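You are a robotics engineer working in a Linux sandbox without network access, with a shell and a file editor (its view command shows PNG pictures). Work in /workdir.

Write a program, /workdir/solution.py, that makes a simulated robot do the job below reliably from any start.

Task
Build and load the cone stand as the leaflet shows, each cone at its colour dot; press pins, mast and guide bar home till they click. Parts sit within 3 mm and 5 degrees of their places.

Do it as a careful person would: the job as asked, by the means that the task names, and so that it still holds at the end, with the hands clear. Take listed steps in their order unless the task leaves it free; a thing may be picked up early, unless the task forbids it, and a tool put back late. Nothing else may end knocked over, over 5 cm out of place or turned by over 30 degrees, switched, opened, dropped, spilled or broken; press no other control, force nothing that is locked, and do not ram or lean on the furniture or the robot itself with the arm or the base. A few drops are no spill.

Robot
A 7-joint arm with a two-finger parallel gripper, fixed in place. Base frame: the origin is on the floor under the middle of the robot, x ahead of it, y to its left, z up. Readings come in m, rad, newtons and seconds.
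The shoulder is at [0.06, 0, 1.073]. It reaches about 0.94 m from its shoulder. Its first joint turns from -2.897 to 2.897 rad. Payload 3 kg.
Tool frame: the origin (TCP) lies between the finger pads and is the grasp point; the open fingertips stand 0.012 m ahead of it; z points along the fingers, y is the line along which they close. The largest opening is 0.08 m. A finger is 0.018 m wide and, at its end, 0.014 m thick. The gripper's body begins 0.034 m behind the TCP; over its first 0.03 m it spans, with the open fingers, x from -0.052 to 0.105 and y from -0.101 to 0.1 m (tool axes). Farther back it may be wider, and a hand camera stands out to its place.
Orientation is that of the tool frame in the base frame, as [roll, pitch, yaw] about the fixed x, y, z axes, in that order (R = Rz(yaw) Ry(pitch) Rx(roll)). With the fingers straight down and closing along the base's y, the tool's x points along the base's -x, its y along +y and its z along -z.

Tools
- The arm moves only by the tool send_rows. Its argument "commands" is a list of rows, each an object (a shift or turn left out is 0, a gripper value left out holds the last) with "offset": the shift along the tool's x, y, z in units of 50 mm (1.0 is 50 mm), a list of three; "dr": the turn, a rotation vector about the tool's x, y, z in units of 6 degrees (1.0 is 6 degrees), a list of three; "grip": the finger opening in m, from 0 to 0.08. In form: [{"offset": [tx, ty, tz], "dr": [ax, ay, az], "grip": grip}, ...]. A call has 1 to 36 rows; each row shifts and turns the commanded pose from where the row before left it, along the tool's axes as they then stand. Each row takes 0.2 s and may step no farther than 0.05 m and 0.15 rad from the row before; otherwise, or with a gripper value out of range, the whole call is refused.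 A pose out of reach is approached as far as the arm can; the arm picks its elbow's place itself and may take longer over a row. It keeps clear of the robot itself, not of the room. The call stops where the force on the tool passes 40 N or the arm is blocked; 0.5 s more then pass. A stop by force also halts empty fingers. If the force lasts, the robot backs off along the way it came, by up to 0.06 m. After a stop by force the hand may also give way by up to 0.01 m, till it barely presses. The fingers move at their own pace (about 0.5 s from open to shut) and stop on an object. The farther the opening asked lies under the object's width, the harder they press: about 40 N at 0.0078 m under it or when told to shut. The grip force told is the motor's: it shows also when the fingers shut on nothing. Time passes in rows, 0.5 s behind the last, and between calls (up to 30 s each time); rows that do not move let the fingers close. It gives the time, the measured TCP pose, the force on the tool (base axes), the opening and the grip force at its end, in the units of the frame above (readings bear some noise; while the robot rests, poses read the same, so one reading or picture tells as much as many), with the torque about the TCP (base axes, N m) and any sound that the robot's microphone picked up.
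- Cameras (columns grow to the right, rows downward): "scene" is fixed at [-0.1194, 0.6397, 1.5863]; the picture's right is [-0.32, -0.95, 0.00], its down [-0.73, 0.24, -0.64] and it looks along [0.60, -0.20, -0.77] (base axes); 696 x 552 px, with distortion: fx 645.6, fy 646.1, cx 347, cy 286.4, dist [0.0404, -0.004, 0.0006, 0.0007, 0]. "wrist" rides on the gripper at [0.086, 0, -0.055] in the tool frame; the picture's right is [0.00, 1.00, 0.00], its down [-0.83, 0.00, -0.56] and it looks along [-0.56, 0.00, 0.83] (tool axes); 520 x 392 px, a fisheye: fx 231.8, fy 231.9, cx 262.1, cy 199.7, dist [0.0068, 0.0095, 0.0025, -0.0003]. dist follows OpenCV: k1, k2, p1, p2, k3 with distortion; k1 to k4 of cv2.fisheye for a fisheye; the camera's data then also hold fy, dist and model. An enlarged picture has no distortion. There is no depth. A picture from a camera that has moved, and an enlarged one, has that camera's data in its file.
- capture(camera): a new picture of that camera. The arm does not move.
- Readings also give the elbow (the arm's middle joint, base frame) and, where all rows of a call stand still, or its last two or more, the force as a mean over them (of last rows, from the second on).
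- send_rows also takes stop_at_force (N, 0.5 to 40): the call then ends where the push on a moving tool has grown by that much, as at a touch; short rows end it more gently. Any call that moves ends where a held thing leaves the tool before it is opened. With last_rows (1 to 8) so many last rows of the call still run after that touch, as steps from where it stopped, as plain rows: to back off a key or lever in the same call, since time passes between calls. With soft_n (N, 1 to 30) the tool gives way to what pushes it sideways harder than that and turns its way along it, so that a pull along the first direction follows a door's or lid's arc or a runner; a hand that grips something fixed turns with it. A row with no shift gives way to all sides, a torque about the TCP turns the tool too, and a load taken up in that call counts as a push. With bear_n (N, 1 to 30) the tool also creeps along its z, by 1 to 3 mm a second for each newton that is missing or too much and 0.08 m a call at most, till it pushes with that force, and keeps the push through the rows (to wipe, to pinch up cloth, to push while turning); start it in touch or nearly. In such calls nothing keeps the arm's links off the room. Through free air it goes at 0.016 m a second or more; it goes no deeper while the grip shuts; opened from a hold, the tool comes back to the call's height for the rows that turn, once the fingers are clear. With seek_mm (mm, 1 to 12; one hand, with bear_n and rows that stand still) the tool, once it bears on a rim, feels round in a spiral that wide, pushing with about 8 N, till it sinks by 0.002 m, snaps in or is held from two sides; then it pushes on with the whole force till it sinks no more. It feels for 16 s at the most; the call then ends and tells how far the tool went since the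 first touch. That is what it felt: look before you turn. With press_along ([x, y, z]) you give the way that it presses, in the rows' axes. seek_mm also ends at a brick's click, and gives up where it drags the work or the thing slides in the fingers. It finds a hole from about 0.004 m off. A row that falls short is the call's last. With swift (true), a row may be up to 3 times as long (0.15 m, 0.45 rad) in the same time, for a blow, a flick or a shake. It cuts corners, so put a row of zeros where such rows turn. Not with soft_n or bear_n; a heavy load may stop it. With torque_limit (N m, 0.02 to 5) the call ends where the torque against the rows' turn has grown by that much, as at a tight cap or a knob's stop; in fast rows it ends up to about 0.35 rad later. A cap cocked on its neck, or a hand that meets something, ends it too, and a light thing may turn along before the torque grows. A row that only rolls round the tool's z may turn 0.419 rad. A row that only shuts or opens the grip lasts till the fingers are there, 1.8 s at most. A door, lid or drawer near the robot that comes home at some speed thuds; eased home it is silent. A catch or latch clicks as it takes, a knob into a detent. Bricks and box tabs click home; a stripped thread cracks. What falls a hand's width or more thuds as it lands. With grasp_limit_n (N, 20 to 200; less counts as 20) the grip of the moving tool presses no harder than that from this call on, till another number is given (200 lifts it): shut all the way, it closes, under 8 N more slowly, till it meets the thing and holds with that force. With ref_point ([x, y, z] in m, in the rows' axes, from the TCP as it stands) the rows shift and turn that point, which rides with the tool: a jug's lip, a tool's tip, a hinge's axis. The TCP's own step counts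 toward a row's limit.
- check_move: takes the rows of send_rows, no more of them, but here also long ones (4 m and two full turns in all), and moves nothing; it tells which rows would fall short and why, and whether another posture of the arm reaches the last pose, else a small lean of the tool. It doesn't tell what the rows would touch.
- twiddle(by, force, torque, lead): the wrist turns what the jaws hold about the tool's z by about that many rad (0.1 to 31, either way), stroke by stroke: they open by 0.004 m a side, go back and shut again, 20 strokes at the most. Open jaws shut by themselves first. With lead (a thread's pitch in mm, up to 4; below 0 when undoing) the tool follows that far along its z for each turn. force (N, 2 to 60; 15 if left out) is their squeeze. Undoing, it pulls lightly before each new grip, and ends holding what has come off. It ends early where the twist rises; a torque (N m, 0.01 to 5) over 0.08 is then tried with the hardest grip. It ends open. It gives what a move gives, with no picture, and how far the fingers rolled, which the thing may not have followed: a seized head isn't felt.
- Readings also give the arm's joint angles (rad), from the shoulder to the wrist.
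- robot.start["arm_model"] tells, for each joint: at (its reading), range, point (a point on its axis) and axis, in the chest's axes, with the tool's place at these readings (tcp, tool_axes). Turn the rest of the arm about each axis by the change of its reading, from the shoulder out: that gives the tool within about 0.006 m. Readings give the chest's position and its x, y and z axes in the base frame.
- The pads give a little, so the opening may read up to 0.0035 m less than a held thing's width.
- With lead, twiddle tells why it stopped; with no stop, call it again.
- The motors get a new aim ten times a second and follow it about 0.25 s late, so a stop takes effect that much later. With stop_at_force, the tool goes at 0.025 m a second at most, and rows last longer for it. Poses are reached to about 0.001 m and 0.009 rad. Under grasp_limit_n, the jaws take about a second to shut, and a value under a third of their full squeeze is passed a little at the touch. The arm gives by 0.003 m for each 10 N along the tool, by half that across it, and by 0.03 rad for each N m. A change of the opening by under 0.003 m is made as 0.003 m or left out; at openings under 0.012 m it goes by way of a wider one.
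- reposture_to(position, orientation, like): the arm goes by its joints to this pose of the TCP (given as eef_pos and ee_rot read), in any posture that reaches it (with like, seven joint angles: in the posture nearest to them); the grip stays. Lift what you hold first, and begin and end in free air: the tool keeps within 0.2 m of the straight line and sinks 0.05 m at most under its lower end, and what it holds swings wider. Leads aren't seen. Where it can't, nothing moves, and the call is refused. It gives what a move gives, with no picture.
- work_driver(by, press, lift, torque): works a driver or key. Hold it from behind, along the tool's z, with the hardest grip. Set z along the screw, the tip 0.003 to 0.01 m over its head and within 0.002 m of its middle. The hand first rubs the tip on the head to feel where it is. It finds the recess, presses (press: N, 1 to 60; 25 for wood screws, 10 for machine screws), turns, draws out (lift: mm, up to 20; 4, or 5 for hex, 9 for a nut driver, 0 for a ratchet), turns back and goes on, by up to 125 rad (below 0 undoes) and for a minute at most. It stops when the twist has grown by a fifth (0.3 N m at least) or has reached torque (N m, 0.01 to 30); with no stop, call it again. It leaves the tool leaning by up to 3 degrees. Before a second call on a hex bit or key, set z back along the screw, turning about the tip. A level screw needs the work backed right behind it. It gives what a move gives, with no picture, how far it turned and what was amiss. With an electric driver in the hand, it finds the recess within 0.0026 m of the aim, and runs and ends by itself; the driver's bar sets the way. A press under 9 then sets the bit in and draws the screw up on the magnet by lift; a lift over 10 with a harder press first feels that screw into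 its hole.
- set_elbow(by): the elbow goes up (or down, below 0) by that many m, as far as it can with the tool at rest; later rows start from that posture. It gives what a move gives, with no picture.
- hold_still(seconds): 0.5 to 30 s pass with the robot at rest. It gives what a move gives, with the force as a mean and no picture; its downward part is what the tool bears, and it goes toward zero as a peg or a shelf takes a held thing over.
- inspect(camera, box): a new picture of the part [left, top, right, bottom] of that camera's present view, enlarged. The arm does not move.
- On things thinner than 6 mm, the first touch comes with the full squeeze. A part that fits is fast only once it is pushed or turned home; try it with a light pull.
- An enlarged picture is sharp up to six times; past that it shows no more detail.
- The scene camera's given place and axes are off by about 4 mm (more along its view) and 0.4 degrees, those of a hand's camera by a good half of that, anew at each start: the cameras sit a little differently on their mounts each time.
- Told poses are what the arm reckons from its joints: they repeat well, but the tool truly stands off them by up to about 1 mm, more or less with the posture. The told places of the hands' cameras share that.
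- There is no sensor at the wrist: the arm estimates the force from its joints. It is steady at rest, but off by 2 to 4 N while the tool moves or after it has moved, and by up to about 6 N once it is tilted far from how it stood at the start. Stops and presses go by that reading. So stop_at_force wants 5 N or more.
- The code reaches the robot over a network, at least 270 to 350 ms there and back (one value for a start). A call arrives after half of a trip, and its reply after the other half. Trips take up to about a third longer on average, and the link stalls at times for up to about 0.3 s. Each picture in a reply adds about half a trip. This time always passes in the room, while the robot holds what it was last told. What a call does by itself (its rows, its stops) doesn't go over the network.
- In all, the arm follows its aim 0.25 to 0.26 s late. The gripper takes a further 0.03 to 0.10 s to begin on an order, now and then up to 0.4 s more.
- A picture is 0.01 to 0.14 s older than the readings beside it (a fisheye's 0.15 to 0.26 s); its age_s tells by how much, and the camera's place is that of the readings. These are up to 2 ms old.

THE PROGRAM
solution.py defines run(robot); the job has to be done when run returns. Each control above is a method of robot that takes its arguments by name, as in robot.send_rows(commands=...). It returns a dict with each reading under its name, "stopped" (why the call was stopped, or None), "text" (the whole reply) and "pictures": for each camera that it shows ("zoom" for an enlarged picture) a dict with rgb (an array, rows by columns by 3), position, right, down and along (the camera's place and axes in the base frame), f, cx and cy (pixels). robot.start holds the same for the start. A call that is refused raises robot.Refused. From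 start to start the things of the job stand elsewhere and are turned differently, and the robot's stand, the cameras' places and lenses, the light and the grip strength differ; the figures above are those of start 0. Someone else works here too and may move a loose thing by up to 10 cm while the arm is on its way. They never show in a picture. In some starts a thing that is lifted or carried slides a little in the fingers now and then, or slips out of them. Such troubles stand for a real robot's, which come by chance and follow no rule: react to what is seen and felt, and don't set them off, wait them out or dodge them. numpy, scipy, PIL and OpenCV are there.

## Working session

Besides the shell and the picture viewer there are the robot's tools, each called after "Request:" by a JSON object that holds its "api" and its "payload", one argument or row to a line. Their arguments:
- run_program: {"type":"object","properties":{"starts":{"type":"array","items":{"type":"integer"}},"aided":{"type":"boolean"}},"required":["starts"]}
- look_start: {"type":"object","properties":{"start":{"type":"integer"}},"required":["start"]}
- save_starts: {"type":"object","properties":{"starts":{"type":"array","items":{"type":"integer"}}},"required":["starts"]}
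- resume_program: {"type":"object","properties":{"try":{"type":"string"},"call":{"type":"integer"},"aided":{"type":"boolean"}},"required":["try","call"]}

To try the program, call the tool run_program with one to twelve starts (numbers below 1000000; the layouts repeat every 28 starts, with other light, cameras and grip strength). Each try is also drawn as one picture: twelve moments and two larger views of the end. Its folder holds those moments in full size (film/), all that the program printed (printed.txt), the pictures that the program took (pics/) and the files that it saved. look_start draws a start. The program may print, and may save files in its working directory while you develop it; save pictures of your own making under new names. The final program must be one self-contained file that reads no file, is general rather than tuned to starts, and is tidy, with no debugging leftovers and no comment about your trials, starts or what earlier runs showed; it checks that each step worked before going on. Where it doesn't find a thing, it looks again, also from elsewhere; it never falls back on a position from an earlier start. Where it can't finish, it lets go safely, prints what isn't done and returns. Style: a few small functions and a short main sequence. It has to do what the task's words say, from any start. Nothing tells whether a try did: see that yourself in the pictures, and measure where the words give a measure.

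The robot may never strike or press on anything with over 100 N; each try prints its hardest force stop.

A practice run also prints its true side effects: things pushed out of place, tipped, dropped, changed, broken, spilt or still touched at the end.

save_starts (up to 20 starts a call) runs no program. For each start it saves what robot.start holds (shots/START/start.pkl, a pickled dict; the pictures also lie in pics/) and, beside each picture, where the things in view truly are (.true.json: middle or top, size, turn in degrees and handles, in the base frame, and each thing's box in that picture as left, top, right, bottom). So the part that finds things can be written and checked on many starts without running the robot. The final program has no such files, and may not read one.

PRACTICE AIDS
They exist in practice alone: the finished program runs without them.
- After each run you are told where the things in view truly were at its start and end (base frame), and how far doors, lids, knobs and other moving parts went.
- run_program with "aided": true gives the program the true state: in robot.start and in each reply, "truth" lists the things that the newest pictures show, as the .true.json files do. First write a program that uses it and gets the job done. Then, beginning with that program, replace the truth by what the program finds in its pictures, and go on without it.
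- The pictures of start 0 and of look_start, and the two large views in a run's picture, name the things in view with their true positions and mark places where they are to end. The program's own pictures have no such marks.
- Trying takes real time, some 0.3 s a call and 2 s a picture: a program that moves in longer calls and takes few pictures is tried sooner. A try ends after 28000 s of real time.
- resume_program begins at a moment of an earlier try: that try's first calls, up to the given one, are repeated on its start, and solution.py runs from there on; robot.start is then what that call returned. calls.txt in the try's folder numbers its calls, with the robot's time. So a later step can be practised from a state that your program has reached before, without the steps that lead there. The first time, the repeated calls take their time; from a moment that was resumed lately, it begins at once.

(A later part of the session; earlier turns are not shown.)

```bash
cd /workdir; cat src/60_base.py src/70_survey.py src/80_plan.py
```

```text
# ---------------------------------------------------------------- finding the base

MARKS = np.r_[HOLES, DOTS]
BASE_HEIGHT = 0.77  # roughly; the spacing of the marks tells it exactly


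def spots(view, size):
    """Pixels of the round spots, about `size` pixels wide, that stand out from a plain ground."""
    ground = cv2.medianBlur(view.rgb, 2 * int(1.5 * size) + 1)
    depth = 1 - (view.blurred(0.7) / (ground + 1.0)).min(-1)
    labels, found = ndimage.label(depth > 0.22)[0], [np.zeros((0, 2))]
    for number, box in enumerate(ndimage.find_objects(labels), 1):
        spot = labels[box] == number
        if 0.1 < spot.sum() / size ** 2 < 3 and spot.mean() > 0.55:
            weight = np.clip(depth[box] / np.percentile(depth[box][spot], 40) - 0.2, 0, 0.6)
            y, x = ndimage.center_of_mass(weight * ndimage.binary_dilation(spot))
            found.append([(x + box[1].start, y + box[0].start)])
    return np.concatenate(found)


def find_marks(view, height):
    """The base's rough pose from one picture and the pixels of its marks (nan where not seen), or None."""
    middle = view.on_level(np.array([view.rgb.shape[1::-1]]) / 2, height)
    pixels = spots(view, min(9 * MM * view.f[0] / view.pose.inv(middle)[0, 2], 40))
    places = view.on_level(pixels, height)
    colours = sample(view.blurred(0.7), pixels[None])[0].max(1) if len(pixels) else []
    best, most = None, 6
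    for a, b in itertools.permutations(places, 2):
        scale = np.linalg.norm(b - a) / np.linalg.norm(HOLES[3] - HOLES[0])
        if abs(scale - 1) < 0.08:
            base = Pose((a + b) / 2, np.c_[unit(b - a), np.cross(Z, unit(b - a)), Z])
            local = base.inv(places) / scale
            base.p = view.pose.p + (base.p - view.pose.p) / scale
            misses, index = cKDTree(local).query(MARKS)
            seen, on_base = misses < 4 * MM, (np.abs(local[:, :2]) < (0.145, 0.038)).all(1).sum()
            worth = 1.5 * seen.sum() - 0.5 * on_base
            if worth >= most and colours[index[:4]].mean() < colours[index[4:]].mean():
                best, most = (base, np.where(seen[:, None], pixels[index], np.nan)), worth
    return best


def base_guesses(arm):
    """Rough poses of the base: from the scene camera, then from both cameras as the arm swings over the table."""
    start, views = arm.pose, [View(arm.robot.start["pictures"]["scene"])]
    for bearing in (20, 50, 80, -10, -40, None):
        yield from (found[0] for found in (find_marks(view, BASE_HEIGHT) for view in views) if found)
        if bearing is not None:
            arm.go(Pose((0, 0, 0), turn(Z * bearing * DEG)) @ Pose(start.p + 0.05 * X, facing(0)))
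            views = [View(arm.robot.capture(camera="scene")["pictures"]["scene"]),
                     arm.look(arm.pose(grid((-0.2, 0.05), (-0.2, 0.2), [0.25])))]


def measure_base(guess, sightings):
    """The base's pose and how the camera sits on its mount, from the marks seen from several sides."""
    def base_at(x):
        return guess.nudged(np.r_[x[6:9], 0, 0, x[9]])

    def misses(x):
        marks, errors = base_at(x)(MARKS), []
        for view, pixels in sightings:
            view.pose = view.told.nudged(x[:6])
            errors.append((view.pixels(marks) - pixels) / view.f * view.pose.inv(marks)[:, 2:])
        return np.r_[np.nan_to_num(np.ravel(errors)) / MM, x[:6] / 0.02]

    x = least_squares(misses, np.zeros(10), loss="soft_l1", f_scale=0.3, x_scale=MM).x
    return base_at(x), x[:6], np.percentile(np.abs(misses(x)), 90) * MM


# ---------------------------------------------------------------- finding things on the table

def tints(view, base):
    """A picture's colours in the terms of COLOURS."""
    logs = np.log(view.blurred(0.7) + 8)
    board = view.pixels(base(grid(np.arange(-0.38, 0.38, 0.01), np.arange(-0.14, 0.16, 0.01), [BOARD])))
    logs -= np.median(sample(logs, board[None])[0, view.shows(board)], axis=0)
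    return logs @ np.array([[1, -1, 0], [0, -1, 1], [1 / 3, 1 / 3, 1 / 3]], "f4").T


def novelty(now, before):
    """How surely each pixel has changed between the tints of two pictures from one place."""
    around = np.ones((3, 3))
    change = np.maximum(np.maximum(now - cv2.dilate(before, around), cv2.erode(before, around) - now), 0)
    return cv2.GaussianBlur(np.minimum(np.linalg.norm(change * np.float32([12, 12, 6]), axis=-1), 1), (0, 0), 0.8)


def streaks(tint):
    """How clearly and which way a picture is streaked at each pixel: a vector at twice the angle of the slope."""
    y, x = np.gradient(tint[..., 2])
    across, diagonal, total = (cv2.GaussianBlur(one, (0, 0), 1.5) for one in (x * x - y * y, 2 * x * y, x * x + y * y))
    return np.dstack([across, diagonal]) / (total[..., None] + 0.05 ** 2)


class Volume:
    """The space over the table, and how each cell of it looks in pictures from several sides."""
    CELL, CORNER, SIZE = 5 * MM, np.array([-0.56, -0.24, TABLE]), (240, 130, 28)

    def __init__(self, base, views, before=()):
        self.base, self.views, self.tints = base, views, [tints(view, base) for view in views]
        self.changes = [novelty(now, then) for now, then in zip(self.tints, before)]
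        self.cells = self.CORNER + self.CELL * np.moveaxis(np.indices(self.SIZE), 0, -1)
        points = base(self.cells.reshape(self.SIZE[0], -1, 3))
        self.pixels = [view.pixels(points).astype("f4") for view in views]
        self.weights = np.float32([view.shows(pixels) * 0.3 / np.linalg.norm(points - view.pose.p, axis=-1)
                                   for view, pixels in zip(views, self.pixels)]).reshape(-1, *self.SIZE)

    def votes(self, images):
        return np.reshape([sample(*pair) for pair in zip(images, self.pixels)], self.weights.shape) * (self.weights > 0)

    def poll(self, images, doubt=0.3):
        return (self.votes(images) * self.weights).sum(0) / (doubt + self.weights.sum(0))

    def likeness(self, colour):
        middle, tolerance = np.float32(COLOURS[colour])
        return [np.exp(-0.7 * np.square(np.square((tint - middle) / tolerance)).sum(-1)) for tint in self.tints]

    def search(self, like, inside, outside, rests, least):
        """Poses, best first, that put the points `inside` on high values of `like` and those `outside` on low ones."""
        like = np.pad(np.moveaxis(like, 2, 0), ((0, 0), (60, 60), (60, 60)), "edge")

        def mean_at(points):
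            index = np.round((points - Z * TABLE) / self.CELL).astype(int) + (60, 60, 0)
            return sum(like[np.clip(k, 0, len(like) - 1), i:i + self.SIZE[0], j:j + self.SIZE[1]]
                       for i, j, k in index) / len(index)

        worth = np.array([mean_at(rest(inside)) - mean_at(rest(outside)) for rest in rests])
        best = worth.max(0)
        peaks = np.argwhere((best == ndimage.maximum_filter(best, 9)) & (best > least))
        return [self.base @ rests[worth[:, i, j].argmax()].shifted(self.cells[i, j, 0] * (1, 1, 0))
                for i, j in sorted(peaks, key=lambda peak: -best[tuple(peak)])]

    def guesses(self, kind, count, levels=(BOARD, TABLE)):
        """Where parts of a kind seem to stand or lie, going by their colour."""
        like, yaws = self.poll(self.likeness(kind.colour)), [turn(Z * a * DEG) for a in range(0, 360, 10)]
        if kind is BAR:
            along, top = np.arange(-0.125, 0.126, 0.01), [0.025]
            inside = grid(along, [0], top)
            outside = np.r_[grid(along, (-0.015, 0.015), top), grid([-0.14, 0.14] * 8, [0], top)]
            ways = [[Pose(Z * z, turn(Z * a * DEG)) for z in levels for a in range(0, 180, 4)]]
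            like, count = like * (np.abs(self.cells[..., :2]) > (0.17, 0.055)).any(-1), 1
        else:
            some = np.random.default_rng(0).choice(len(kind.shape.at), 80)
            at, outward = kind.shape.at[some], unit(kind.shape.face_a + kind.shape.face_b)[some]
            inside, outside = at - 3 * MM * outward, at + 10 * MM * outward
            lying = [Pose(Z * (z + kind.width / 2), R @ turn(X * np.pi / 2)) @ Pose(-Z * kind.length / 2)
                     for z in levels for R in yaws]
            ways = [[Pose(Z * z) for z in levels], lying][:1 if kind is PAD else 2]
        return [Part(kind, pose) for rests in ways for pose in self.search(like, inside, outside, rests, 0.12)[:count]]

    def newness(self, part):
        """How much the pictures have changed where they show a part."""
        return np.mean([sample(change, view.pixels(part.skin[None, ::5])) for change, view in zip(self.changes, self.views)])

    def rods(self, kind, count):
        """Where thin parts of a kind seem to lie at any angle, going by the streaks that are new."""
        images = [streaks(tint) * (change * (view.hidden == 0))[..., None]
                  for tint, change, view in zip(self.tints, self.changes, self.views)]
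        length, random = np.ptp(kind.shape.skin @ kind.long_way), np.random.default_rng(0)

        def worth(middles, ways):
            line, total = middles[:, None] + ways[:, None] * np.linspace(-0.5, 0.5, 13)[:, None] * length, 0
            for view, image in zip(self.views, images):
                pixels = view.pixels(line)
                x, y = np.moveaxis(unit(np.diff(pixels, axis=1)), -1, 0)
                seen = sample(image, (pixels[:, 1:] + pixels[:, :-1]) / 2)
                total += seen[..., 0] * (y * y - x * x) - seen[..., 1] * 2 * x * y
            return np.sqrt(np.maximum(total, 0) / len(images)).mean(1)

        odds = self.poll([np.linalg.norm(image, axis=-1) for image in images], 1).astype(float).ravel() ** 4 + 1e-12
        middles = self.base(random.choice(self.cells.reshape(-1, 3), 10000, p=odds / odds.sum()))
        ways = unit(random.normal(size=middles.shape))
        for scale in np.geomspace(10, 1, 40) * MM:
            across, along, sway = random.normal(size=(3, 2, *ways.shape)) * scale
            middles = np.concatenate([middles, *(middles + across / 2 + ways * along[..., :1] * 2)])
            ways = np.concatenate([ways, *unit(ways + sway * 2 / length)])
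            order = np.argsort(-worth(middles, ways))
            best = order[np.sort(np.unique(np.round(middles[order] / 0.012), axis=0, return_index=True)[1])[:500]]
            middles, ways = middles[best], ways[best]
        own = Pose(kind.shape.skin.mean(0), heading(kind.long_way)).inv
        return apart([Part(kind, Pose(middle, heading(way)) @ own) for middle, way in zip(middles, ways)])[:count]

    def cones_by_dots(self):
        """The kinds of cone in the order of the coloured dots."""
        white = np.array(COLOURS["white"][0])
        seen = np.median([sample(tint, view.pixels(self.base(DOTS))[None])[0] for view, tint in zip(self.views, self.tints)], 0)
        return max(itertools.permutations(CONES), key=lambda order: (
            unit((seen - white)[:, :2]) * unit(([COLOURS[kind.colour][0] for kind in order] - white)[:, :2])).sum())

    def furniture(self):
        """Points on top of the leaflet and the basket, which are found by how they cover the table."""
        x, y = np.moveaxis(self.cells[..., 0, :2], -1, 0)
        covered = (1 - self.votes(self.likeness("table")).max(0)[..., 0]) * ((np.abs(x) > 0.395) | (y > 0.175)) * (y > 0)
        basket = covered * (self.poll(self.likeness("green"))[..., :16].max(2) > 0.4) > 0.5
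        basket = ndimage.binary_opening(ndimage.binary_closing(basket, iterations=3), np.ones((12, 12)))
        tops = self.cells[basket, 0][:, None] + block((-4, 4), (-4, 4), (99, 100), 2)
        rests = [Pose(Z * TABLE, turn(Z * a * DEG)) for a in range(-30, 31, 2)]
        along = np.arange(-0.2, 0.21, 0.01)
        leaflet = self.search((covered * ~basket * (np.abs(x) < 0.4))[..., None], grid(along, (0.008, 0.03), [0]),
                              np.r_[grid(along, [-0.008], [0]), grid((-0.22, 0.22), (0.01, 0.02, 0.03, 0.04), [0])],
                              rests, 0.25)
        sheet = block((-215, 215), (0, 305), (0, 1), 1.5) @ turn(X * 60 * DEG).T
        return np.concatenate([self.base(tops.reshape(-1, 3)), *(pose(sheet) for pose in leaflet[:1])])


def jolted(part, random):
    """Another pose in which a part would look much the same."""
    kind, centre = part.kind, part.skin.mean(0)
    size = np.linalg.norm(part.skin - centre, axis=1).max()
    R = turn(random.normal(size=3) * (0.8 if kind is HOLDER else 9 * MM / size))
    if not kind.round:
        R = R @ turn(part.pose.R @ kind.long_way * random.uniform(0, 2 * np.pi))
    pose = (part.flipped if kind.round and random.random() < 0.5 else part).pose
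    shift = (random.normal(size=3) * 3 + part.pose.R @ kind.long_way * random.normal() * 6) * MM
    return Part(kind, Pose(centre + shift, R) @ Pose(-centre) @ pose)


def recognise(guess, views, tries, sure):
    """The part that fits best near a guess, and how well.  The tries end early once the fit is `sure`."""
    random = np.random.default_rng(0)
    best = refit(guess, views, (4, 4), (1 if guess.kind is BAR and not tries else 5, 6), 0.4 * MM)
    for number in range(tries):
        if best[1] > sure:
            break
        other = refit(jolted((guess, best[0], best[0])[number % 3], random), views, (4, 4), (10, 10), 0.4 * MM)
        best = max(best, other, key=lambda one: one[1])
    return best


def convincing(part, quality):
    return quality > (0.1 if part.kind is BAR else 0.13)


def find(homes, guesses, views, ground):
    """The parts that fit the wide pictures well near their homes or the guesses, best first."""
    found = [refit(home, views, (1.5, 0.3), (0.5, 1), 0.4 * MM) for home in homes]
    for guess in guesses:
        if not any(quality > 0.2 + 0.1 * (part.kind is HOLDER) and same_place(part, guess) for part, quality in found):
            found.append(recognise(guess, views, 0, 1))
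            if guess.kind is HOLDER and found[-1][1] > 0.1:
                found.append(recognise(found[-1][0], views, 30, 0.33))
    return apart(levelled(part, ground.base) for part, quality in sorted(found, key=lambda one: -one[1])
                 if convincing(part, quality) and ground.lift(part.skin, 2 * MM) > -6 * MM)


def levelled(part, base):
    """A part that all but stands or lies on the base, the board, the table or a peg is taken to do so."""
    part = max(part.ends, key=lambda end: end.pose.axis[2])
    kind, axis = part.kind, part.pose.axis
    R = heading(axis) if kind.round else part.pose.R
    rest = axis * (1, 1, 0) if kind.sunk else Z
    if angle(axis, rest) < 4 * DEG:
        R = swing(axis, rest) @ R
    part = Part(kind, Pose(part.middle, R) @ Pose(-Z * kind.length / 2))
    gaps = np.array([0, BOARD, TABLE, *PEGS[:kind is PAD, 2]]) - base.inv(part.skin)[:, 2].min()
    gap = min(gaps, key=abs)
    return Part(kind, part.pose.shifted(Z * gap)) if abs(gap) < 4 * MM and (part.lying or not kind.sunk) else part


def same_place(a, b):
    return a.kind is b.kind and np.linalg.norm(a.middle - b.middle) < 0.03


def apart(parts):
    """The parts, without those that are in the place of an earlier one."""
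    kept = []
    for part in parts:
        if not any(same_place(part, other) for other in kept):
            kept.append(part)
    return kept


# ---------------------------------------------------------------- planning

class Relief:
    """The height of all that stands on the table."""
    CELL, CORNER, SIZE = 2 * MM, np.array([-0.7, -0.5]), np.array([700, 550])

    def __init__(self, base, points):
        self.base, self.top, self.widened = base, np.full(self.SIZE, TABLE, "f4"), {}
        self.add(points)

    def add(self, points):
        points = self.base.inv(points)
        np.maximum.at(self.top, self.index(points), points[:, 2])

    def index(self, points):
        return tuple(np.clip((points[:, :2] - self.CORNER) / self.CELL, 0, self.SIZE - 1).astype(int).T)

    def lift(self, points, margin):
        """How far the points must be raised to be over all that comes within `margin` of them."""
        if margin not in self.widened:
            disc = cv2.getStructuringElement(cv2.MORPH_ELLIPSE, (2 * round(margin / self.CELL) + 1,) * 2)
            self.widened[margin] = cv2.dilate(self.top, disc)
        points = self.base.inv(points)
        return (self.widened[margin][self.index(points)] - points[:, 2]).max()


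def hand(opening):
    """Points on the hand, with some room to spare ahead of its body."""
    return np.concatenate([HAND + 2 * MM * Z, *fingers(opening)])


Choice = namedtuple("Choice", "cost pose rise")
NO_CHOICE = Choice(np.inf, None, 0)


def best_pose(joints, relief, poses, body, give):
    """Of the tool poses, raised by at most `give` where need be, the one with most room and the easiest posture."""
    choices = []
    for pose in (pose for pose in poses if pose.axis[2] < -0.45):
        points = pose(body)
        rise = max(relief.lift(points, 4 * MM) + 2 * MM, 0)
        if rise <= give:
            tight = sum(relief.lift(points, margin * MM) > rise - MM for margin in (6, 8, 10))
            choices.append(Choice(0.4 * tight + rise / (give + MM), pose.shifted(Z * rise), rise))
    if choices:
        reached, q, wrists = joints.solve([choice.pose.shifted(Z * up) for up in (0, 0.1) for choice in choices])
        effort = np.where(reached, joints.effort(q), np.inf).reshape(2, -1).max(0)
        choices = [choice._replace(cost=choice.cost + more) for choice, more, wrist in zip(choices, effort, wrists)
                   if more < np.inf and relief.lift(wrist, 10 * MM) < -10 * MM]
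    return min(choices, key=lambda choice: choice.cost, default=NO_CHOICE)


def plan_release(joints, relief, load, seat, slack=0):
    """The tool pose at which to let go of the load, a part in the tool's frame, so that it ends on its seat."""
    poses = [seat.pose @ spin @ load.pose.inv for spin in load.kind.spins]
    give = 14 * MM if seat.lying else load.kind.slide
    return best_pose(joints, relief, poses, hand(load.kind.opening), give + slack)


def squared(load):
    """A part in the tool's frame as the closing fingers leave it: midway between them and square to them."""
    axis, height = unit(load.pose.axis * (1, 0, 1)), load.pose.inv.p[2]
    squares = [Pose(load.pose(Z * height) * (1, 0, 1), np.c_[np.cross(Y, axis), Y, axis] @ turn(Z * spin * DEG))
               for spin in ([0] if load.kind.round else range(0, 360, 90))]
    return Part(load.kind, max(squares, key=lambda one: np.trace(one.R.T @ load.pose.R)) @ Pose(-Z * height))


Hold = namedtuple("Hold", "cost end tool give")


def holds(part, seat):
    """The ways to hold a part on its way to its seat, those first in which the hand stays straightest."""
    kind, tilts, ways = part.kind, np.arange(-150, 151, 10) * DEG, []
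    for end, tilt, roll, (height, side) in itertools.product(part.ends, tilts, kind.rolls, kind.grips):
        first, last = (abs(abs(tilt) - angle(one.pose.axis, Z)) for one in (end, seat))
        if max(first, last) < 63 * DEG:
            cost = (first ** 2 + last ** 2) / (35 * DEG) ** 2 + abs(roll) / 8 + 2 * (height != kind.grips[0][0])
            tool = Pose(Z * height, turn(Z * side * DEG) @ facing(0, tilt) @ turn(X * roll * DEG))
            fingertip = 12 * MM * np.cos(first) + 9.5 * MM * np.sin(first)
            bite = 1.5 * MM if end.lying and (kind.thin or seat.lying) else 6 * MM
            ways.append(Hold(cost, end, tool, fingertip - bite))
    return sorted(ways, key=lambda hold: hold.cost)


def plan_hold(joints, relief, hold):
    poses = [hold.end.pose @ spin @ hold.tool for spin in hold.end.kind.spins]
    return best_pose(joints, relief, poses, hand(hold.end.kind.opening), hold.give)


def plan_grasp(joints, relief, part, seat):
    """The tool pose at which to take a part so that it can be set on its seat."""
    best = NO_CHOICE
    for hold in holds(part, seat):
        if hold.cost >= best.cost:
            break
        grasp = plan_hold(joints, relief, hold)
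        if hold.cost + grasp.cost < best.cost:
            release = plan_release(joints, relief, squared(Part(part.kind, grasp.pose.inv @ hold.end.pose)), seat)
            best = min(best, grasp._replace(cost=hold.cost + grasp.cost + release.cost), key=lambda one: one.cost)
    return best


def plan_push(joints, relief, part, shift):
    """The tool pose from which shut fingers can push a lying part by a shift.  They may all but brush a wall."""
    way, skin, tips = unit(shift), part.skin, np.concatenate(fingers(0))
    tail = skin[skin @ way < (skin @ way).min() + 3 * MM]
    tail = np.r_[tail[:, :2].mean(0), max(tail[:, 2].min(), skin[:, 2].max() - 35 * MM)]
    body = np.r_[HAND, tips - 3.5 * MM * np.sign(tips) * (1, 1, 0)]
    for aside, (tilt, yaw) in itertools.product(np.array([0, 2, -2, 4, -4, 6, -6, 8, -8]) * MM,
                                                grid((0, 10, -10), range(0, 360, 90)) * DEG):
        R = facing(np.arctan2(way[1], way[0]) + yaw, tilt)
        front = tips[tips[:, 2] > 9 * MM - part.kind.width / 2] @ R.T
        pose = Pose(tail + np.cross(Z, way) * aside - way * ((front @ way).max() + 7 * MM) - Z * front[:, 2].min(), R)
        swept = np.concatenate(body + dotted(0 * shift, shift + way * 7 * MM, 6 * MM)[:, None] @ R)
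        choice = best_pose(joints, relief, [pose], np.r_[body, swept], 3 * MM)
        if choice.pose:
            return choice.pose
    return None


def free_spots(relief, part, lying):
    """Places on the board, the roomiest and nearest first, where a part can be put down and taken up again."""
    kind, lean, axis = part.kind, turn(Y * np.pi / 2 * lying), part.pose.axis
    R = turn(-Z * np.arctan2(axis[1], axis[0])) @ part.pose.R if lying and part.lying and not kind.round else lean
    rest = Pose((0, 0, 0), swing(R @ kind.long_way, R @ kind.long_way * (1, 1, not lying)) @ R) @ Pose(-Z * kind.length / 2)
    skin = rest(kind.shape.skin)
    tool = Pose(rest(Z * kind.grips[0][0]) + Z * 14 * MM * lying, lean @ facing(0, 50 * DEG * lying))
    body, floor = np.r_[skin, tool(hand(kind.opening))], BOARD - skin[:, 2].min()
    places = sorted(grid(np.arange(-0.36, 0.37, 0.03), np.arange(-0.12, 0.14, 0.03), [floor]), key=np.linalg.norm)
    yaws = (0, 180, 270, 225, 315, 90) if lying else (0,) if kind.round else (0, 90, 45, 135)
    for margin, place, yaw in itertools.product((30, 12), places, yaws):
        spot = Pose(place, turn(Z * yaw * DEG))
        if (np.abs(spot(skin[::20])[:, :2]) < (0.39, 0.15)).all() and relief.lift(relief.base(spot(body)), margin * MM) < MM:
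            yield Part(kind, relief.base @ spot @ rest)


def route(joints, relief, start, goal, body, floor):
    """Stops on a way that goes straight up, across over all things and if it can over `floor`, and straight down."""
    hub, (first, last) = relief.base(-0.06 * Y), (facing(yaw_of(pose.R)) for pose in (start, goal))
    detours = [[], [Pose(start.p, first), Pose(goal.p, last)], [Pose(hub, start.R), Pose(hub, goal.R)],
               [Pose(start.p, first), Pose(hub, first), Pose(hub, last), Pose(goal.p, last)]]
    for floor, detour in itertools.product((floor, TABLE), detours):
        marks = [start, *detour, goal]
        level = [Pose(pose.p * (1, 1, 0), pose.R) for pose in marks]
        bodies = [pose(body) for a, b in zip(level, level[1:]) for pose in [a, *joints.line(a, b, 0.01)]]
        height = max(*(relief.lift(points, 14 * MM) + 12 * MM for points in bodies),
                     hub[2] + floor - min(points[:, 2].min() for points in bodies))
        stops = [*(pose.shifted(Z * max(height - pose.p[2], 0)) for pose in marks), goal]
        if joints.allow([pose for a, b in zip(stops, stops[1:]) for pose in joints.line(a, b)]):
            return stops
    raise Trouble("the arm has no clear way there")
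```

```bash
cd /workdir; cat src/85_bench.py src/90_job.py; cat w/dbg.py w/inj.py
```

```text
# ---------------------------------------------------------------- keeping track of the table

# Places over the base from which the whole board is seen: x and y in mm, and the hand's yaw and tilt in degrees.
STATIONS = [(-150, 20, 15, 0), (-280, -90, 65, 0), (-90, -100, 90, 10), (100, -110, 90, 20), (290, -90, 115, 0),
            (150, 20, 200, 0)]
PERCH = Pose((0, -0.13, 0.3), facing(90 * DEG))
COUNTS = {PIN: 4, PAD: 4, HOLDER: 4, **dict.fromkeys(CONES, 1), MAST: 1, BAR: 1}
HOMES = {PIN: RACK, PAD: PEGS, MAST: [STAND]}


class Bench:
    """Knows where the base, the loose and the fitted parts and the furniture are, and steers the arm among them."""

    def __init__(self, robot):
        self.arm, self.loose, self.furniture = Arm(robot), [], np.zeros((0, 3))
        self.base = self.stations = self.posts = self.first_sight = None
        self.leaflet, self.fitted = [], {}  # all jobs in order, each a kind of part and its post, and the parts fitted
        self.load = self.origin = None  # what the fingers hold, in the tool's frame, and the pose where they took it
        self.suspects = []  # where the part in work may be if something goes wrong

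    @property
    def jobs(self):
        return [job for job in self.leaflet if job not in self.fitted]

    @property
    def parts(self):
        return [*self.loose, *self.fitted.values()]

    def relief(self, planned=(), without=()):
        parts = [*planned, *(part for part in self.parts if part not in without)]
        return Relief(self.base, np.concatenate([self.base(FIXTURES), self.furniture, *(part.skin for part in parts)]))

    def target(self, kind, post):
        """A part as it is to end on a post: on or in one of the holes, or the socket."""
        return Part(kind, self.posts[post] @ Pose(Z * kind.seat))

    def missing(self, kind):
        return COUNTS[kind] - sum(part.kind is kind for part in self.parts)

    def travel(self, goal, **options):
        """Loads are carried low; the empty hand stays over the height of any loose part."""
        arm, perch = self.arm, self.base @ PERCH
        body, floor = (np.r_[hand(arm.opening), self.load.skin], TABLE) if self.load else (hand(0.08), 0.1)
        for stop in [perch, goal] if arm.askew and not self.load else [goal]:
            if not arm.go(*route(arm.joints, self.relief(), arm.pose, stop, body, floor), **options):
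                raise Trouble("the arm was stopped on its way")
            if stop is perch:
                arm.straighten()

    def tour(self):
        for station in self.stations:
            self.travel(station, grip=0.08)
            yield

    def measure(self, guess):
        """Measure the base and the camera's mount from several sides; the wide pictures, or None if it is not there."""
        self.base, sightings, views = guess, [], []
        self.stations = [guess @ Pose(np.array([x, y, 250]) * MM, facing(yaw * DEG, tilt * DEG))
                         for x, y, yaw, tilt in STATIONS]
        for _ in self.tour():
            views.append(self.arm.look())
            close = self.arm.look(guess(grid((-0.14, 0.14), (-0.05, 0.02), [0])))
            sightings += [(close, found[1]) for found in [find_marks(close, guess.p[2])] if found]
        if len(sightings) < 3:
            return None
        self.base, self.arm.mount, error = measure_base(guess, sightings)
        note("base", self.base.p * 1e3, len(sightings), error * 1e3)
        for view in views:
            view.pose = view.told.nudged(self.arm.mount)
        return views if error < 1.5 * MM else None

    def take_stock(self):
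        """Find the base, the furniture and the parts, and list the jobs."""
        views = next(filter(None, map(self.measure, base_guesses(self.arm))), None)
        if not views:
            raise Trouble("the base is not to be found")
        keep("survey", views, self.base)
        volume, ground = Volume(self.base, views), self.relief()
        self.furniture, self.first_sight = volume.furniture(), volume.tints
        self.posts = [self.base @ Pose(place) for place in (*HOLES, SOCKET)]
        self.leaflet = [(kind, post) for kinds in ([PIN] * 4, [PAD] * 4, [HOLDER] * 4, volume.cones_by_dots())
                        for post, kind in enumerate(kinds)] + [(MAST, 4), (BAR, 4)]
        for kind, count in COUNTS.items():
            homes = [Part(kind, self.base @ Pose(home)) for home in HOMES.get(kind, [])]
            guesses = volume.guesses(kind, count + 1) if kind.colour else []
            self.loose += find(homes, guesses, views, ground)[:count]
        note("stock", *map(tell, self.loose))
        if any(map(self.missing, COUNTS)):
            self.search()

    def strike_off(self, views):
        """Forget the parts that are in doubt or that wide pictures no longer show where they were, and return them."""
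        def quality(part):
            return refit(part, views, (1.5, 1), (1, 1), 0.4 * MM)[1]

        gone = [part for part in self.loose if part not in self.suspects and not convincing(part, quality(part))]
        self.loose = [part for part in self.loose if part not in self.suspects + gone]
        topmost = {post: (kind, post) for kind, post in self.fitted}.values()
        return self.suspects + gone + [self.fitted.pop(job) for job in topmost if quality(self.fitted[job]) < 0.09]

    def search(self):
        """Look over the table again, and then closely at each place where a missing part may be."""
        views = [self.arm.look() for _ in self.tour()]
        keep("survey", views, self.base, self.loose, list(self.fitted.values()), self.suspects)
        guesses = self.strike_off(views)
        for view, part in itertools.product(views, self.parts):
            view.hide(part.skin)
        volume = Volume(self.base, views, self.first_sight)
        for kind in filter(self.missing, COUNTS):
            count = self.missing(kind) + 2
            guesses += volume.rods(kind, count) if kind.thin else volume.guesses(kind, count, (0, BOARD, TABLE))
        close = zip(*[[self.arm.look(guess.skin) for guess in guesses] for _ in self.tour()])
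        close = list(close)
        keep("close", guesses, close)
        found = [recognise(guess, views, 30, 0.8 * guess.kind.clear) for guess, views in zip(guesses, close)]
        found = [(part, quality * self.credit(part, volume)) for part, quality in found]
        note("found", *[f"\n      {tell(guess)} -> {tell(part)} {quality:.2f}" for guess, (part, quality) in zip(guesses, found)])
        for part, quality in sorted(found, key=lambda one: -one[1]):
            known = any(same_place(part, other) for other in self.parts)
            if quality > 0.3 * part.kind.clear and self.missing(part.kind) and not known:
                self.loose.append(levelled(part, self.base))

    def credit(self, part, volume):
        """Straight edges can pass for a thin part, so one that has fallen over has to be new and to rest on something."""
        if not part.kind.thin or abs(part.pose.axis[2]) > 0.995:
            return 1
        buried = Relief(self.base, self.base(FIXTURES)).lift(part.core[15:16], 0) > 2 * MM
        return 1.2 * volume.newness(part) * (not buried and self.relief().lift(part.core, 0) > -part.kind.width - MM)


# ---------------------------------------------------------------- handling one part

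TOUCH = 8  # newtons


def pinch(arm, kind):
    """Shut the fingers on a part.  Felt is taken slowly and lightly, or it would pinch its peg."""
    for tighter in (0, 0.5 * MM, MM):
        arm.grip(max(kind.squeeze - tighter, 0), 20 if kind.squeeze else 200)
        if arm.holds(kind):
            return
        note("  EMPTY", arm.opening)
        arm.grip(kind.opening)
    raise Trouble("the fingers shut on nothing")


def pick(bench, part, grasp):
    """Look again at the part from close by and take it; False if it proves to lie the other way round."""
    arm, kind = bench.arm, part.kind
    note("PICK", tell(part), f"cost {grasp.cost:.2f} rise {grasp.rise * 1e3:.0f}", round(yaw_of((bench.base.inv @ grasp.pose).R) / DEG), round(angle(grasp.pose.axis, -Z) / DEG))
    above = part.skin[:, 2].max() + 20 * MM - grasp.pose(np.concatenate(fingers(kind.opening)))[:, 2].min()
    bench.travel(grasp.pose.shifted(Z * above), grip=kind.opening)
    views = arm.looks(part)
    seen, quality = refit(part, views, (3, 0.7), (1.5, 2), tries=6)
    note("pick", f"q {quality:.2f}", bench.base.inv.R @ (seen.middle - part.middle) * 1e3, angle(seen.pose.axis, part.pose.axis) / DEG)
    keep("pick", views, part, seen)
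    if quality < 0.2:
        raise Trouble("it is no longer where it was")
    if kind is PIN and not part.upright and refit(seen.flipped, views, (3, 0.7), (1.5, 2), tries=6)[1] > quality + 0.02:
        note("FLIP")
        part.pose = levelled(seen.flipped, bench.base).pose
        return False
    goal = (grasp.pose.shifted(seen.middle - part.middle) if kind.round and part.upright
            else seen.pose @ part.pose.inv @ grasp.pose)
    arm.go(Pose((*goal.p[:2], arm.pose.p[2]), goal.R))
    arm.go(goal.shifted(-Z * 3 * MM * (kind.thin and grasp.rise > 8 * MM)), stop_at_force=TOUCH)
    if arm.measured.p[2] > goal.p[2] + 2.5 * MM:
        raise Trouble("the fingers met something")
    pinch(arm, kind)
    tool = arm.measured
    note("grip", arm.opening, arm.reading["gripper_force"], (tool.p - goal.p) * 1e3)
    end = min(seen.ends, key=lambda one: np.linalg.norm(one.pose(Z * kind.grips[0][0]) - tool.p))
    bench.loose.remove(part)
    bench.load, bench.origin = squared(Part(kind, tool.inv @ end.pose)), tool
    return True


def in_hand(arm, load):
    """The load as pictures show it in the fingers, where it may have slid or turned."""
    kind, sway, pivot = load.kind, 6 if load.kind.round else 2.5, Pose(load.pose(Z * load.pose.inv.p[2]))
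    if not arm.holds(kind):
        raise Trouble("it has slipped from the fingers")

    def near(pose, views, tries):
        shifts = (0.1 if kind.held else 1.5, 0.5, 3)  # the size of what is squashed does not tell how far off it is
        turns = (1.5, sway, 0) if kind.round else (0.3, sway, 0.5)
        frame = arm.pose @ Pose(pivot.p, turn(Y * np.arctan(load.pose.axis[0] / load.pose.axis[2]) * bool(kind.held)))
        return fit(kind.held or kind.shape, pose, views, frame, shifts, turns, tries=tries)

    views = arm.looks(Part(kind, arm.pose @ load.pose))
    pose, quality = near(arm.pose @ load.pose, views, 12)
    q0 = quality
    if quality < 0.8 * kind.clear:
        slips = [arm.pose @ pivot.nudged(slip) @ pivot.inv @ load.pose
                 for slip in grid([0], [0], np.arange(-5, 11, 5) * MM, [0], np.arange(-60, 61, 2 * sway) * DEG, [0])]
        wide = [arm.look(np.concatenate([slip(kind.shape.at[::20]) for slip in slips]))]
        rough = max((near(slip, wide, 0) for slip in slips), key=lambda one: one[1])[0]
        views = arm.looks(Part(kind, rough))
        pose, quality = max((pose, quality), near(rough, views, 12), key=lambda one: one[1])
    new = Part(kind, arm.pose.inv @ pose)
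    note("hand", f"q {q0:.2f} {quality:.2f}", (new.pose(Z * load.pose.inv.p[2]) - load.pose(Z * load.pose.inv.p[2])) * 1e3, (new.pose.p - load.pose.p) * 1e3, Rotation.from_matrix(new.pose.R @ load.pose.R.T).as_rotvec() / DEG, arm.opening, arm.reading["gripper_force"])
    keep("hand", views, Part(kind, arm.pose @ load.pose), Part(kind, pose))
    if quality < 0.2:
        raise Trouble("it is not to be seen in the fingers")
    return new


def hover(bench, seat, height):
    """Carry the load to some height over its seat and see how it sits in the fingers; the plan to release it."""
    for _ in range(3):
        planned, release = bench.load, plan_release(bench.arm.joints, bench.relief(), bench.load, seat, 6 * MM)
        if release.pose is None:
            raise Trouble("there is no room to set it down")
        bench.travel(release.pose.shifted(seat.pose.axis * height * seat.upright + Z * (20 * MM - release.rise * bool(height))))
        bench.load = in_hand(bench.arm, planned)
        if angle(planned.pose.axis, bench.load.pose.axis) < 6 * DEG:
            return release
    raise Trouble("it keeps turning in the fingers")


def aligned(tool, load, target):
    """The tool pose, turned as little as can be, that brings the load to the target."""
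    now = tool @ load.pose
    R = swing(now.axis, target.pose.axis) @ now.R
    if not load.kind.round:
        R = max((target.pose.R @ spin.R for spin in load.kind.spins), key=lambda other: np.trace(other.T @ R))
    return Pose(target.pose.p, R) @ load.pose.inv


def held_well(load):
    """Whether the fingers close on a part's axis, rather than holding it by their very tips."""
    return np.linalg.norm(load.pose.inv.p[:2]) < 6 * MM


def insert(bench, target):
    """Line the load up over the target by sight and lower it with a light touch; the tool's pose once it is home."""
    arm, kind, up = bench.arm, target.kind, target.pose.axis
    entry = kind.entry - kind.seat
    for _ in range(3):
        rise = hover(bench, target, entry).rise
        seated, arm.clicked = aligned(arm.pose, bench.load, target), False
        arm.settle(seated.shifted(up * (entry + 8 * MM)))
        arm.ease(seated.shifted(up * (rise or -2 * MM)), stop_at_force=TOUCH)
        if kind is not PAD and abs(arm.measured.p[2] - seated.p[2] - entry) < 3 * MM:
            arm.feel(-up)
            note("seek", arm.reading["stopped"])
        note("down", f"{(arm.measured.p[2] - seated.p[2]) * 1e3:.1f} of {rise * 1e3:.1f}", (bench.base.inv.R @ (arm.measured(bench.load.pose.p) - target.pose.p))[:2] * 1e3, arm.reading["ft_force"], arm.clicked, round(yaw_of((bench.base.inv @ seated).R) / DEG), round(angle(seated.axis, -Z) / DEG))
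        if arm.measured.p[2] - seated.p[2] < kind.slide + (12 if held_well(bench.load) else 7) * MM:
            return seated
    raise Trouble("it does not go in")


def press(arm, seated):
    """Push down harder and harder, making up for how the arm bends, till it clicks."""
    for _ in range(9):
        if arm.clicked:
            break
        straight = Pose((*seated.p[:2], arm.measured.p[2]), seated.R)
        arm.go((straight @ arm.measured.inv @ arm.pose).shifted(-Z * 3 * MM))
        note("press", (arm.measured.p - seated.p) * 1e3, arm.reading["ft_force"], arm.clicked)
    arm.go(Pose((*seated.p[:2], arm.measured.p[2]), seated.R))


def let_go(bench):
    """Open the fingers and lift them clear; from under the guide bar they are drawn back first."""
    arm, kind = bench.arm, bench.load.kind
    arm.grip(max(kind.opening, arm.opening + 0.01))
    bench.load = None
    back = arm.pose.shifted(-arm.pose.axis * 0.03 * (kind is BAR))
    arm.go(back, Pose((*back.p[:2], arm.pose.p[2] + 0.06), back.R))


def check(bench, target):
    """See where the part that was just let go at the target has come to rest."""
    view = bench.arm.look(target.skin)
    seen, quality = refit(target, [view], (2, 1), (2, 2), tries=6)
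    note("check", f"q {quality:.2f}", bench.base.inv.R @ (seen.pose.p - target.pose.p) * 1e3, bench.base.inv.R @ seen.pose.axis / DEG)
    keep("check", [view], target, seen)
    if quality < 0.2:
        raise Trouble("it is not where it was put")
    bench.loose.append(seen)
    bench.suspects = [seen]
    return seen


def fit_part(bench, part, grasp, target):
    """Take a part to its target.  One that is held by the very fingertips is left to be pressed with a new grip."""
    bench.suspects = [part, target]
    if not pick(bench, part, grasp):
        return
    seated = insert(bench, target)
    if part.kind.clicks and held_well(bench.load):
        press(bench.arm, seated)
    let_go(bench)
    if not check(bench, target).sits_at(target) and (bench.arm.clicked or not part.kind.clicks):
        raise Trouble("it does not sit right")


def move_part(bench, part, grasp, spot):
    """Take a part to a free spot and lower it till it touches."""
    arm = bench.arm
    bench.suspects = [part, spot]
    if not pick(bench, part, grasp):
        return
    rise = hover(bench, spot, 0).rise
    down = aligned(arm.pose, bench.load, spot).shifted(Z * max(rise - 4 * MM, -2 * MM))
    arm.go(down.shifted(Z * 20 * MM))
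    arm.go(down, stop_at_force=TOUCH)
    let_go(bench)
    check(bench, spot)
    bench.loose[-1] = levelled(bench.loose[-1], bench.base)


def put_back(bench):
    """If the fingers still hold something, lower it where it was taken and let go."""
    arm = bench.arm
    if bench.load and arm.holds(bench.load.kind):
        with suppress(Trouble):
            bench.travel(bench.origin.shifted(Z * 35 * MM))
        arm.go(Pose((*arm.pose.p[:2], bench.origin.p[2]), arm.pose.R), stop_at_force=TOUCH)
        let_go(bench)
    bench.load = None


# ---------------------------------------------------------------- making room

def easy(part):
    """The most that a plan for a part should cost."""
    return 2.5 if part.upright else 10


def due(bench, kind):
    """The targets of the jobs up to the first one for a kind of part."""
    return [bench.target(*job) for job in bench.jobs[:[kind for kind, _ in bench.jobs].index(kind) + 1]]


def onward(bench, part, place):
    """The grasp that would take a loose part from some place to its target, once that is due."""
    *earlier, target = due(bench, part.kind)
    return plan_grasp(bench.arm.joints, bench.relief([*earlier, place], without=[part]), place, target)


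def within_reach(bench, part, without):
    """A tool pose that would lift a part from where it is if some others were gone."""
    relief = bench.relief([part], without)
    return next(filter(None, (plan_hold(bench.arm.joints, relief, hold).pose for hold in holds(part, part))), None)


def set_aside(bench, part, keep_clear=()):
    """Move a part to a free spot from which it can go on easily, standing if that can be done."""
    room = bench.relief(due(bench, part.kind)[:-1], without=[part])
    for points in keep_clear:
        room.add(points)
    can_lie = part.lying if part.kind is BAR else part.kind is not PAD
    for lying in itertools.compress((False, True), (not part.kind.sunk, can_lie)):
        spots = [(onward(bench, part, spot).cost, spot) for spot in itertools.islice(free_spots(room, part, lying), 5 + 15 * lying)]
        for cost, spot in sorted(spots, key=lambda one: np.round(one[0])):
            grasp = plan_grasp(bench.arm.joints, bench.relief(), part, spot)
            if grasp.pose and cost < easy(spot):
                move_part(bench, part, grasp, spot)
                return True
    return False


def push(bench, part, start, end):
    """Push a part along with shut fingers, and see where it went."""
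    arm, shift = bench.arm, end.p - start.p
    bench.suspects = [part, Part(part.kind, part.pose.shifted(shift))]
    note("PUSH", tell(part), bench.base.inv.R @ shift * 1e3, (bench.base.inv @ start).p * 1e3, round(yaw_of((bench.base.inv @ start).R) / DEG), round(angle(start.axis, -Z) / DEG))
    bench.travel(start.shifted(Z * 0.04), grip=0)
    arm.look(part.skin)
    arm.settle(start.shifted(Z * 0.04))
    if arm.go(start, stop_at_force=TOUCH):
        arm.go(start.shifted(shift + unit(shift) * 7 * MM), stop_at_force=TOUCH)
    note("pushed", (bench.base.inv @ arm.measured).p * 1e3, arm.reading["stopped"])
    arm.go(arm.pose.shifted(Z * 0.03 - unit(shift) * 4 * MM))
    bench.search()


def plan_shove(bench, part, without):
    """The tool poses that push a part from a wall or a post and then take it.  What may roll is pushed lengthwise."""
    relief, along, flat = bench.relief(without=[part, *without]), unit((part.core[-1] - part.core[0]) * (1, 1, 0)), part.kind in (PAD, HOLDER)
    if part.lying or part.kind is BAR:
        ways = [sign * way for way in (bench.base.R[:, 0], along) if abs(way @ along) > 0.75 for sign in (1, -1)]
    else:
        ways = [bench.base.R @ turn(Z * bearing * DEG) @ X for bearing in range(0, 360 * flat, 45)]
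    inner = part.core[3:-3] if part.kind.thin else 0.85 * part.skin[::10] + 0.15 * part.middle
    for distance, way in itertools.product(np.arange(0.04, 0.3, 0.02), ways):
        moved = Part(part.kind, part.pose.shifted(way * distance))
        clear = relief.lift(np.concatenate(dotted(inner, inner + way * distance, 3 * MM)), 0) < 0
        level = abs(relief.lift(moved.middle[None], 0) - relief.lift(part.middle[None], 0)) < 2 * MM
        start = clear and level and plan_push(bench.arm.joints, relief, part, way * distance)
        grasp = start and within_reach(bench, moved, [part, *without])
        if grasp:
            return [start, start.shifted(way * distance), grasp]
    return []


def dig_out(bench, part):
    """Push a part to where it can be taken, or set aside the nearest loose part that keeps the hand from it."""
    poses, gone = plan_shove(bench, part, []), []
    if poses:
        push(bench, part, *poses[:2])
        return True
    for other in sorted(bench.loose, key=lambda other: np.linalg.norm(other.middle - part.middle))[1:13]:
        grasp = within_reach(bench, part, [*gone, other])
        poses = [grasp] * 2 if grasp else plan_shove(bench, part, [*gone, other])
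        if not poses:
            gone.append(other)
        elif set_aside(bench, other, [pose(hand(part.kind.opening)) for pose in poses + bench.arm.joints.line(*poses[:2])]):
            return True
    return False


def make_way(bench, parts):
    """Help on one of some parts that cannot go straight to their targets; False if there is no way to."""
    stuck = [part for part in parts if not within_reach(bench, part, [])]
    return any(set_aside(bench, part) for part in parts if part not in stuck) or any(dig_out(bench, part) for part in stuck)


# ---------------------------------------------------------------- the job

def book(bench, jobs):
    """Strike a job from the list if its part sits at its place and, where it has to, has clicked."""
    for part, (kind, post) in itertools.product(bench.loose, jobs):
        if part.sits_at(bench.target(kind, post)) and (bench.arm.clicked or not kind.clicks):
            bench.loose.remove(part)
            bench.fitted[kind, post], bench.arm.clicked = part, False
            if kind.sunk:
                bench.posts[post] = max(part.ends, key=lambda end: end.pose.axis[2]).pose @ Pose(-Z * kind.seat)
            return True
    return False


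def install(bench, jobs):
    """Work on the handiest of some jobs.  A part that has fallen on the base would be in the way, so it goes first."""
    targets, relief = [bench.target(*job) for job in jobs], bench.relief()
    parts = [part for part in bench.loose if part.kind in dict(jobs)]
    parts = [part for part in parts if (np.abs(bench.base.inv(part.core)[:, :2]) < (0.15, 0.03)).all(1).any()] or parts
    plans = [(part, plan_grasp(bench.arm.joints, relief, part, target), target) for part in parts
             for target in [min((one for one in targets if one.kind is part.kind), key=lambda one: not same_place(part, one))]]
    part, grasp, target = min(plans, key=lambda plan: plan[1].cost, default=(None, NO_CHOICE, None))
    if grasp.cost < 10 or not make_way(bench, parts):
        if grasp.pose is None:
            bench.suspects = parts
            raise Trouble("it is not in sight and within reach")
        fit_part(bench, part, grasp, target)


def advance(bench):
    """Take one step; True if a job is done.  The cones and the mast would shut the guide bar in, so it is freed first."""
    jobs = [job for job in bench.jobs if job[0].shape is bench.jobs[0][0].shape]
    if book(bench, jobs):
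        return True
    bars = [part for part in bench.loose if part.kind is BAR and len(jobs) == 4 and jobs[0][0] in CONES]
    if not make_way(bench, [bar for bar in bars if onward(bench, bar, bar).cost > easy(bar)]):
        install(bench, jobs)
    return False


def do_next_job(bench):
    """Keep at it till one more part is fitted.  After any trouble the hand is emptied and the table searched."""
    troubles, upset = [], False
    for _ in range(25):
        try:
            if upset:
                put_back(bench)
                bench.search()
            upset = False
            if advance(bench):
                return
        except (Trouble, bench.arm.robot.Refused) as trouble:
            note("TROUBLE", trouble)
            troubles, upset = [*troubles, str(trouble)], True
            if len(troubles) > 9 or troubles.count(str(trouble)) > 4:
                break
    raise Trouble(f"{bench.jobs[0][0].name}: " + "; ".join(dict.fromkeys(troubles or ["it does not go home"])))


def run(robot):
    bench = Bench(robot)
    try:
        bench.take_stock()
        while bench.jobs:
            do_next_job(bench)
        bench.travel(bench.base @ PERCH)
        print("The stand is built and loaded.")
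    except Trouble as trouble:
        put_back(bench)
        print(f"Stopped ({trouble}). Not fitted:", ", ".join(kind.name for kind, _ in bench.jobs) or "see above")


import pickle, traceback
np.set_printoptions(precision=1,suppress=True,linewidth=200)
_N=[0]; _B=[None]; _DROP=[None]; _RNG=[None]; _LEFT=[0]
_INJECT={}; _MOST=0
def note(*a):
    with open('notes.txt','a') as f: print(f'[{_N[0]}]',*[round(x,4) if isinstance(x,float) else x for x in a],file=f)
def tell(p):
    b=_B[0].base
    return p.kind.name[:4].strip()+'(%.0f,%.0f,%.0f|%.0f^%.0f)'%(*b.inv(p.middle)*1e3,angle(p.pose.axis,Z)/DEG,np.arctan2(*(b.R.T@p.pose.R@p.kind.long_way)[1::-1])/DEG)
def _cold(x):
    if isinstance(x,View): return ('view',dict(x.__dict__,told=(x.told.p,x.told.R),pose=(x.pose.p,x.pose.R),blurs={},rgb=cv2.imencode('.png',x.rgb)[1],hidden=np.packbits(x.hidden),shape=x.hidden.shape))
    if isinstance(x,Pose): return ('pose',(x.p,x.R))
    if isinstance(x,Part): return ('part',(x.kind.name,x.pose.p,x.pose.R))
    if isinstance(x,(list,tuple)): return ('list',[_cold(y) for y in x])
    return ('raw',x)
def keep(tag,*a):
    with open('log.pkl','ab') as f: pickle.dump((tag,_N[0],_cold(a)),f)
_init=Bench.__init__
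def _new(s,r): _init(s,r); _B[0]=s
Bench.__init__=_new
_pick=pick
def pick(bench,part,grasp):
    _DROP[0]=None
    if not _pick(bench,part,grasp): return False
    if _LEFT[0]>0 and _RNG[0].random()<_INJECT.get(part.kind.name.split()[-1],0): _DROP[0]=int(_RNG[0].integers(2,12)); _LEFT[0]-=1
    return True
class _Spy:
    def __init__(s,r): s.r=r; s.start=r.start; s.Refused=r.Refused
    def __getattr__(s,name):
        def call(**k):
            drop=name=='send_rows' and _DROP[0] is not None
            if drop:
                rows=[dict(r) for r in k['commands']]; i=min(_DROP[0],len(rows)-1); _DROP[0]=None
                rows[i]['grip']=min(_B[0].arm.opening+0.014,0.08); k=dict(commands=rows[:i+2]); note('  INJECT',i,'of',len(rows))
            r=getattr(s.r,name)(**k); _N[0]+=1
            if drop: r=dict(r,stopped='injected',gripper_force=0.0)
            if r.get('stopped') and 'as was asked' not in r['stopped']: note('  STOPPED',r['stopped'][:200])
            if r.get('heard'): note('  HEARD',r['heard'])
            for key in r:
                if 'reach' in key: note('  REACH',key,r[key])
            if 'joint angles' in r: keep('q',name,list(r['joint angles']),list(r['eef_pos']),list(r['ee_rot']),r['gripper_width'],r['gripper_force'],r['time_s'])
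            if r.get('truth'): keep('truth',str(r['truth']))
            return r
        return call
_advance=advance
def advance(b):
    keep('state',b.loose,list(b.fitted.values()),[(k.name,i) for k,i in b.jobs],b.posts,b.arm.mount,b.base,b.stations,b.arm.offset,b.arm.pose,b.arm.clicked,b.suspects)
    return _advance(b)
_stock=Bench.take_stock
def _take(b):
    _stock(b); keep('start',{k:v for k,v in b.arm.robot.start.items() if k!='truth'},b.furniture)
Bench.take_stock=_take
_SEED=[0]
_run=run
def run(robot):
    _RNG[0]=np.random.default_rng(int(robot.start['pictures']['wrist']['rgb'].sum())+_SEED[0]); _LEFT[0]=_MOST
    try: _run(_Spy(robot))
    except Exception: print(traceback.format_exc()[-900:])
_INJECT=dict(pin=0.35,pad=0.1,holder=0.0,cone=0.2,mast=0.6,bar=0.6); _MOST=5
```

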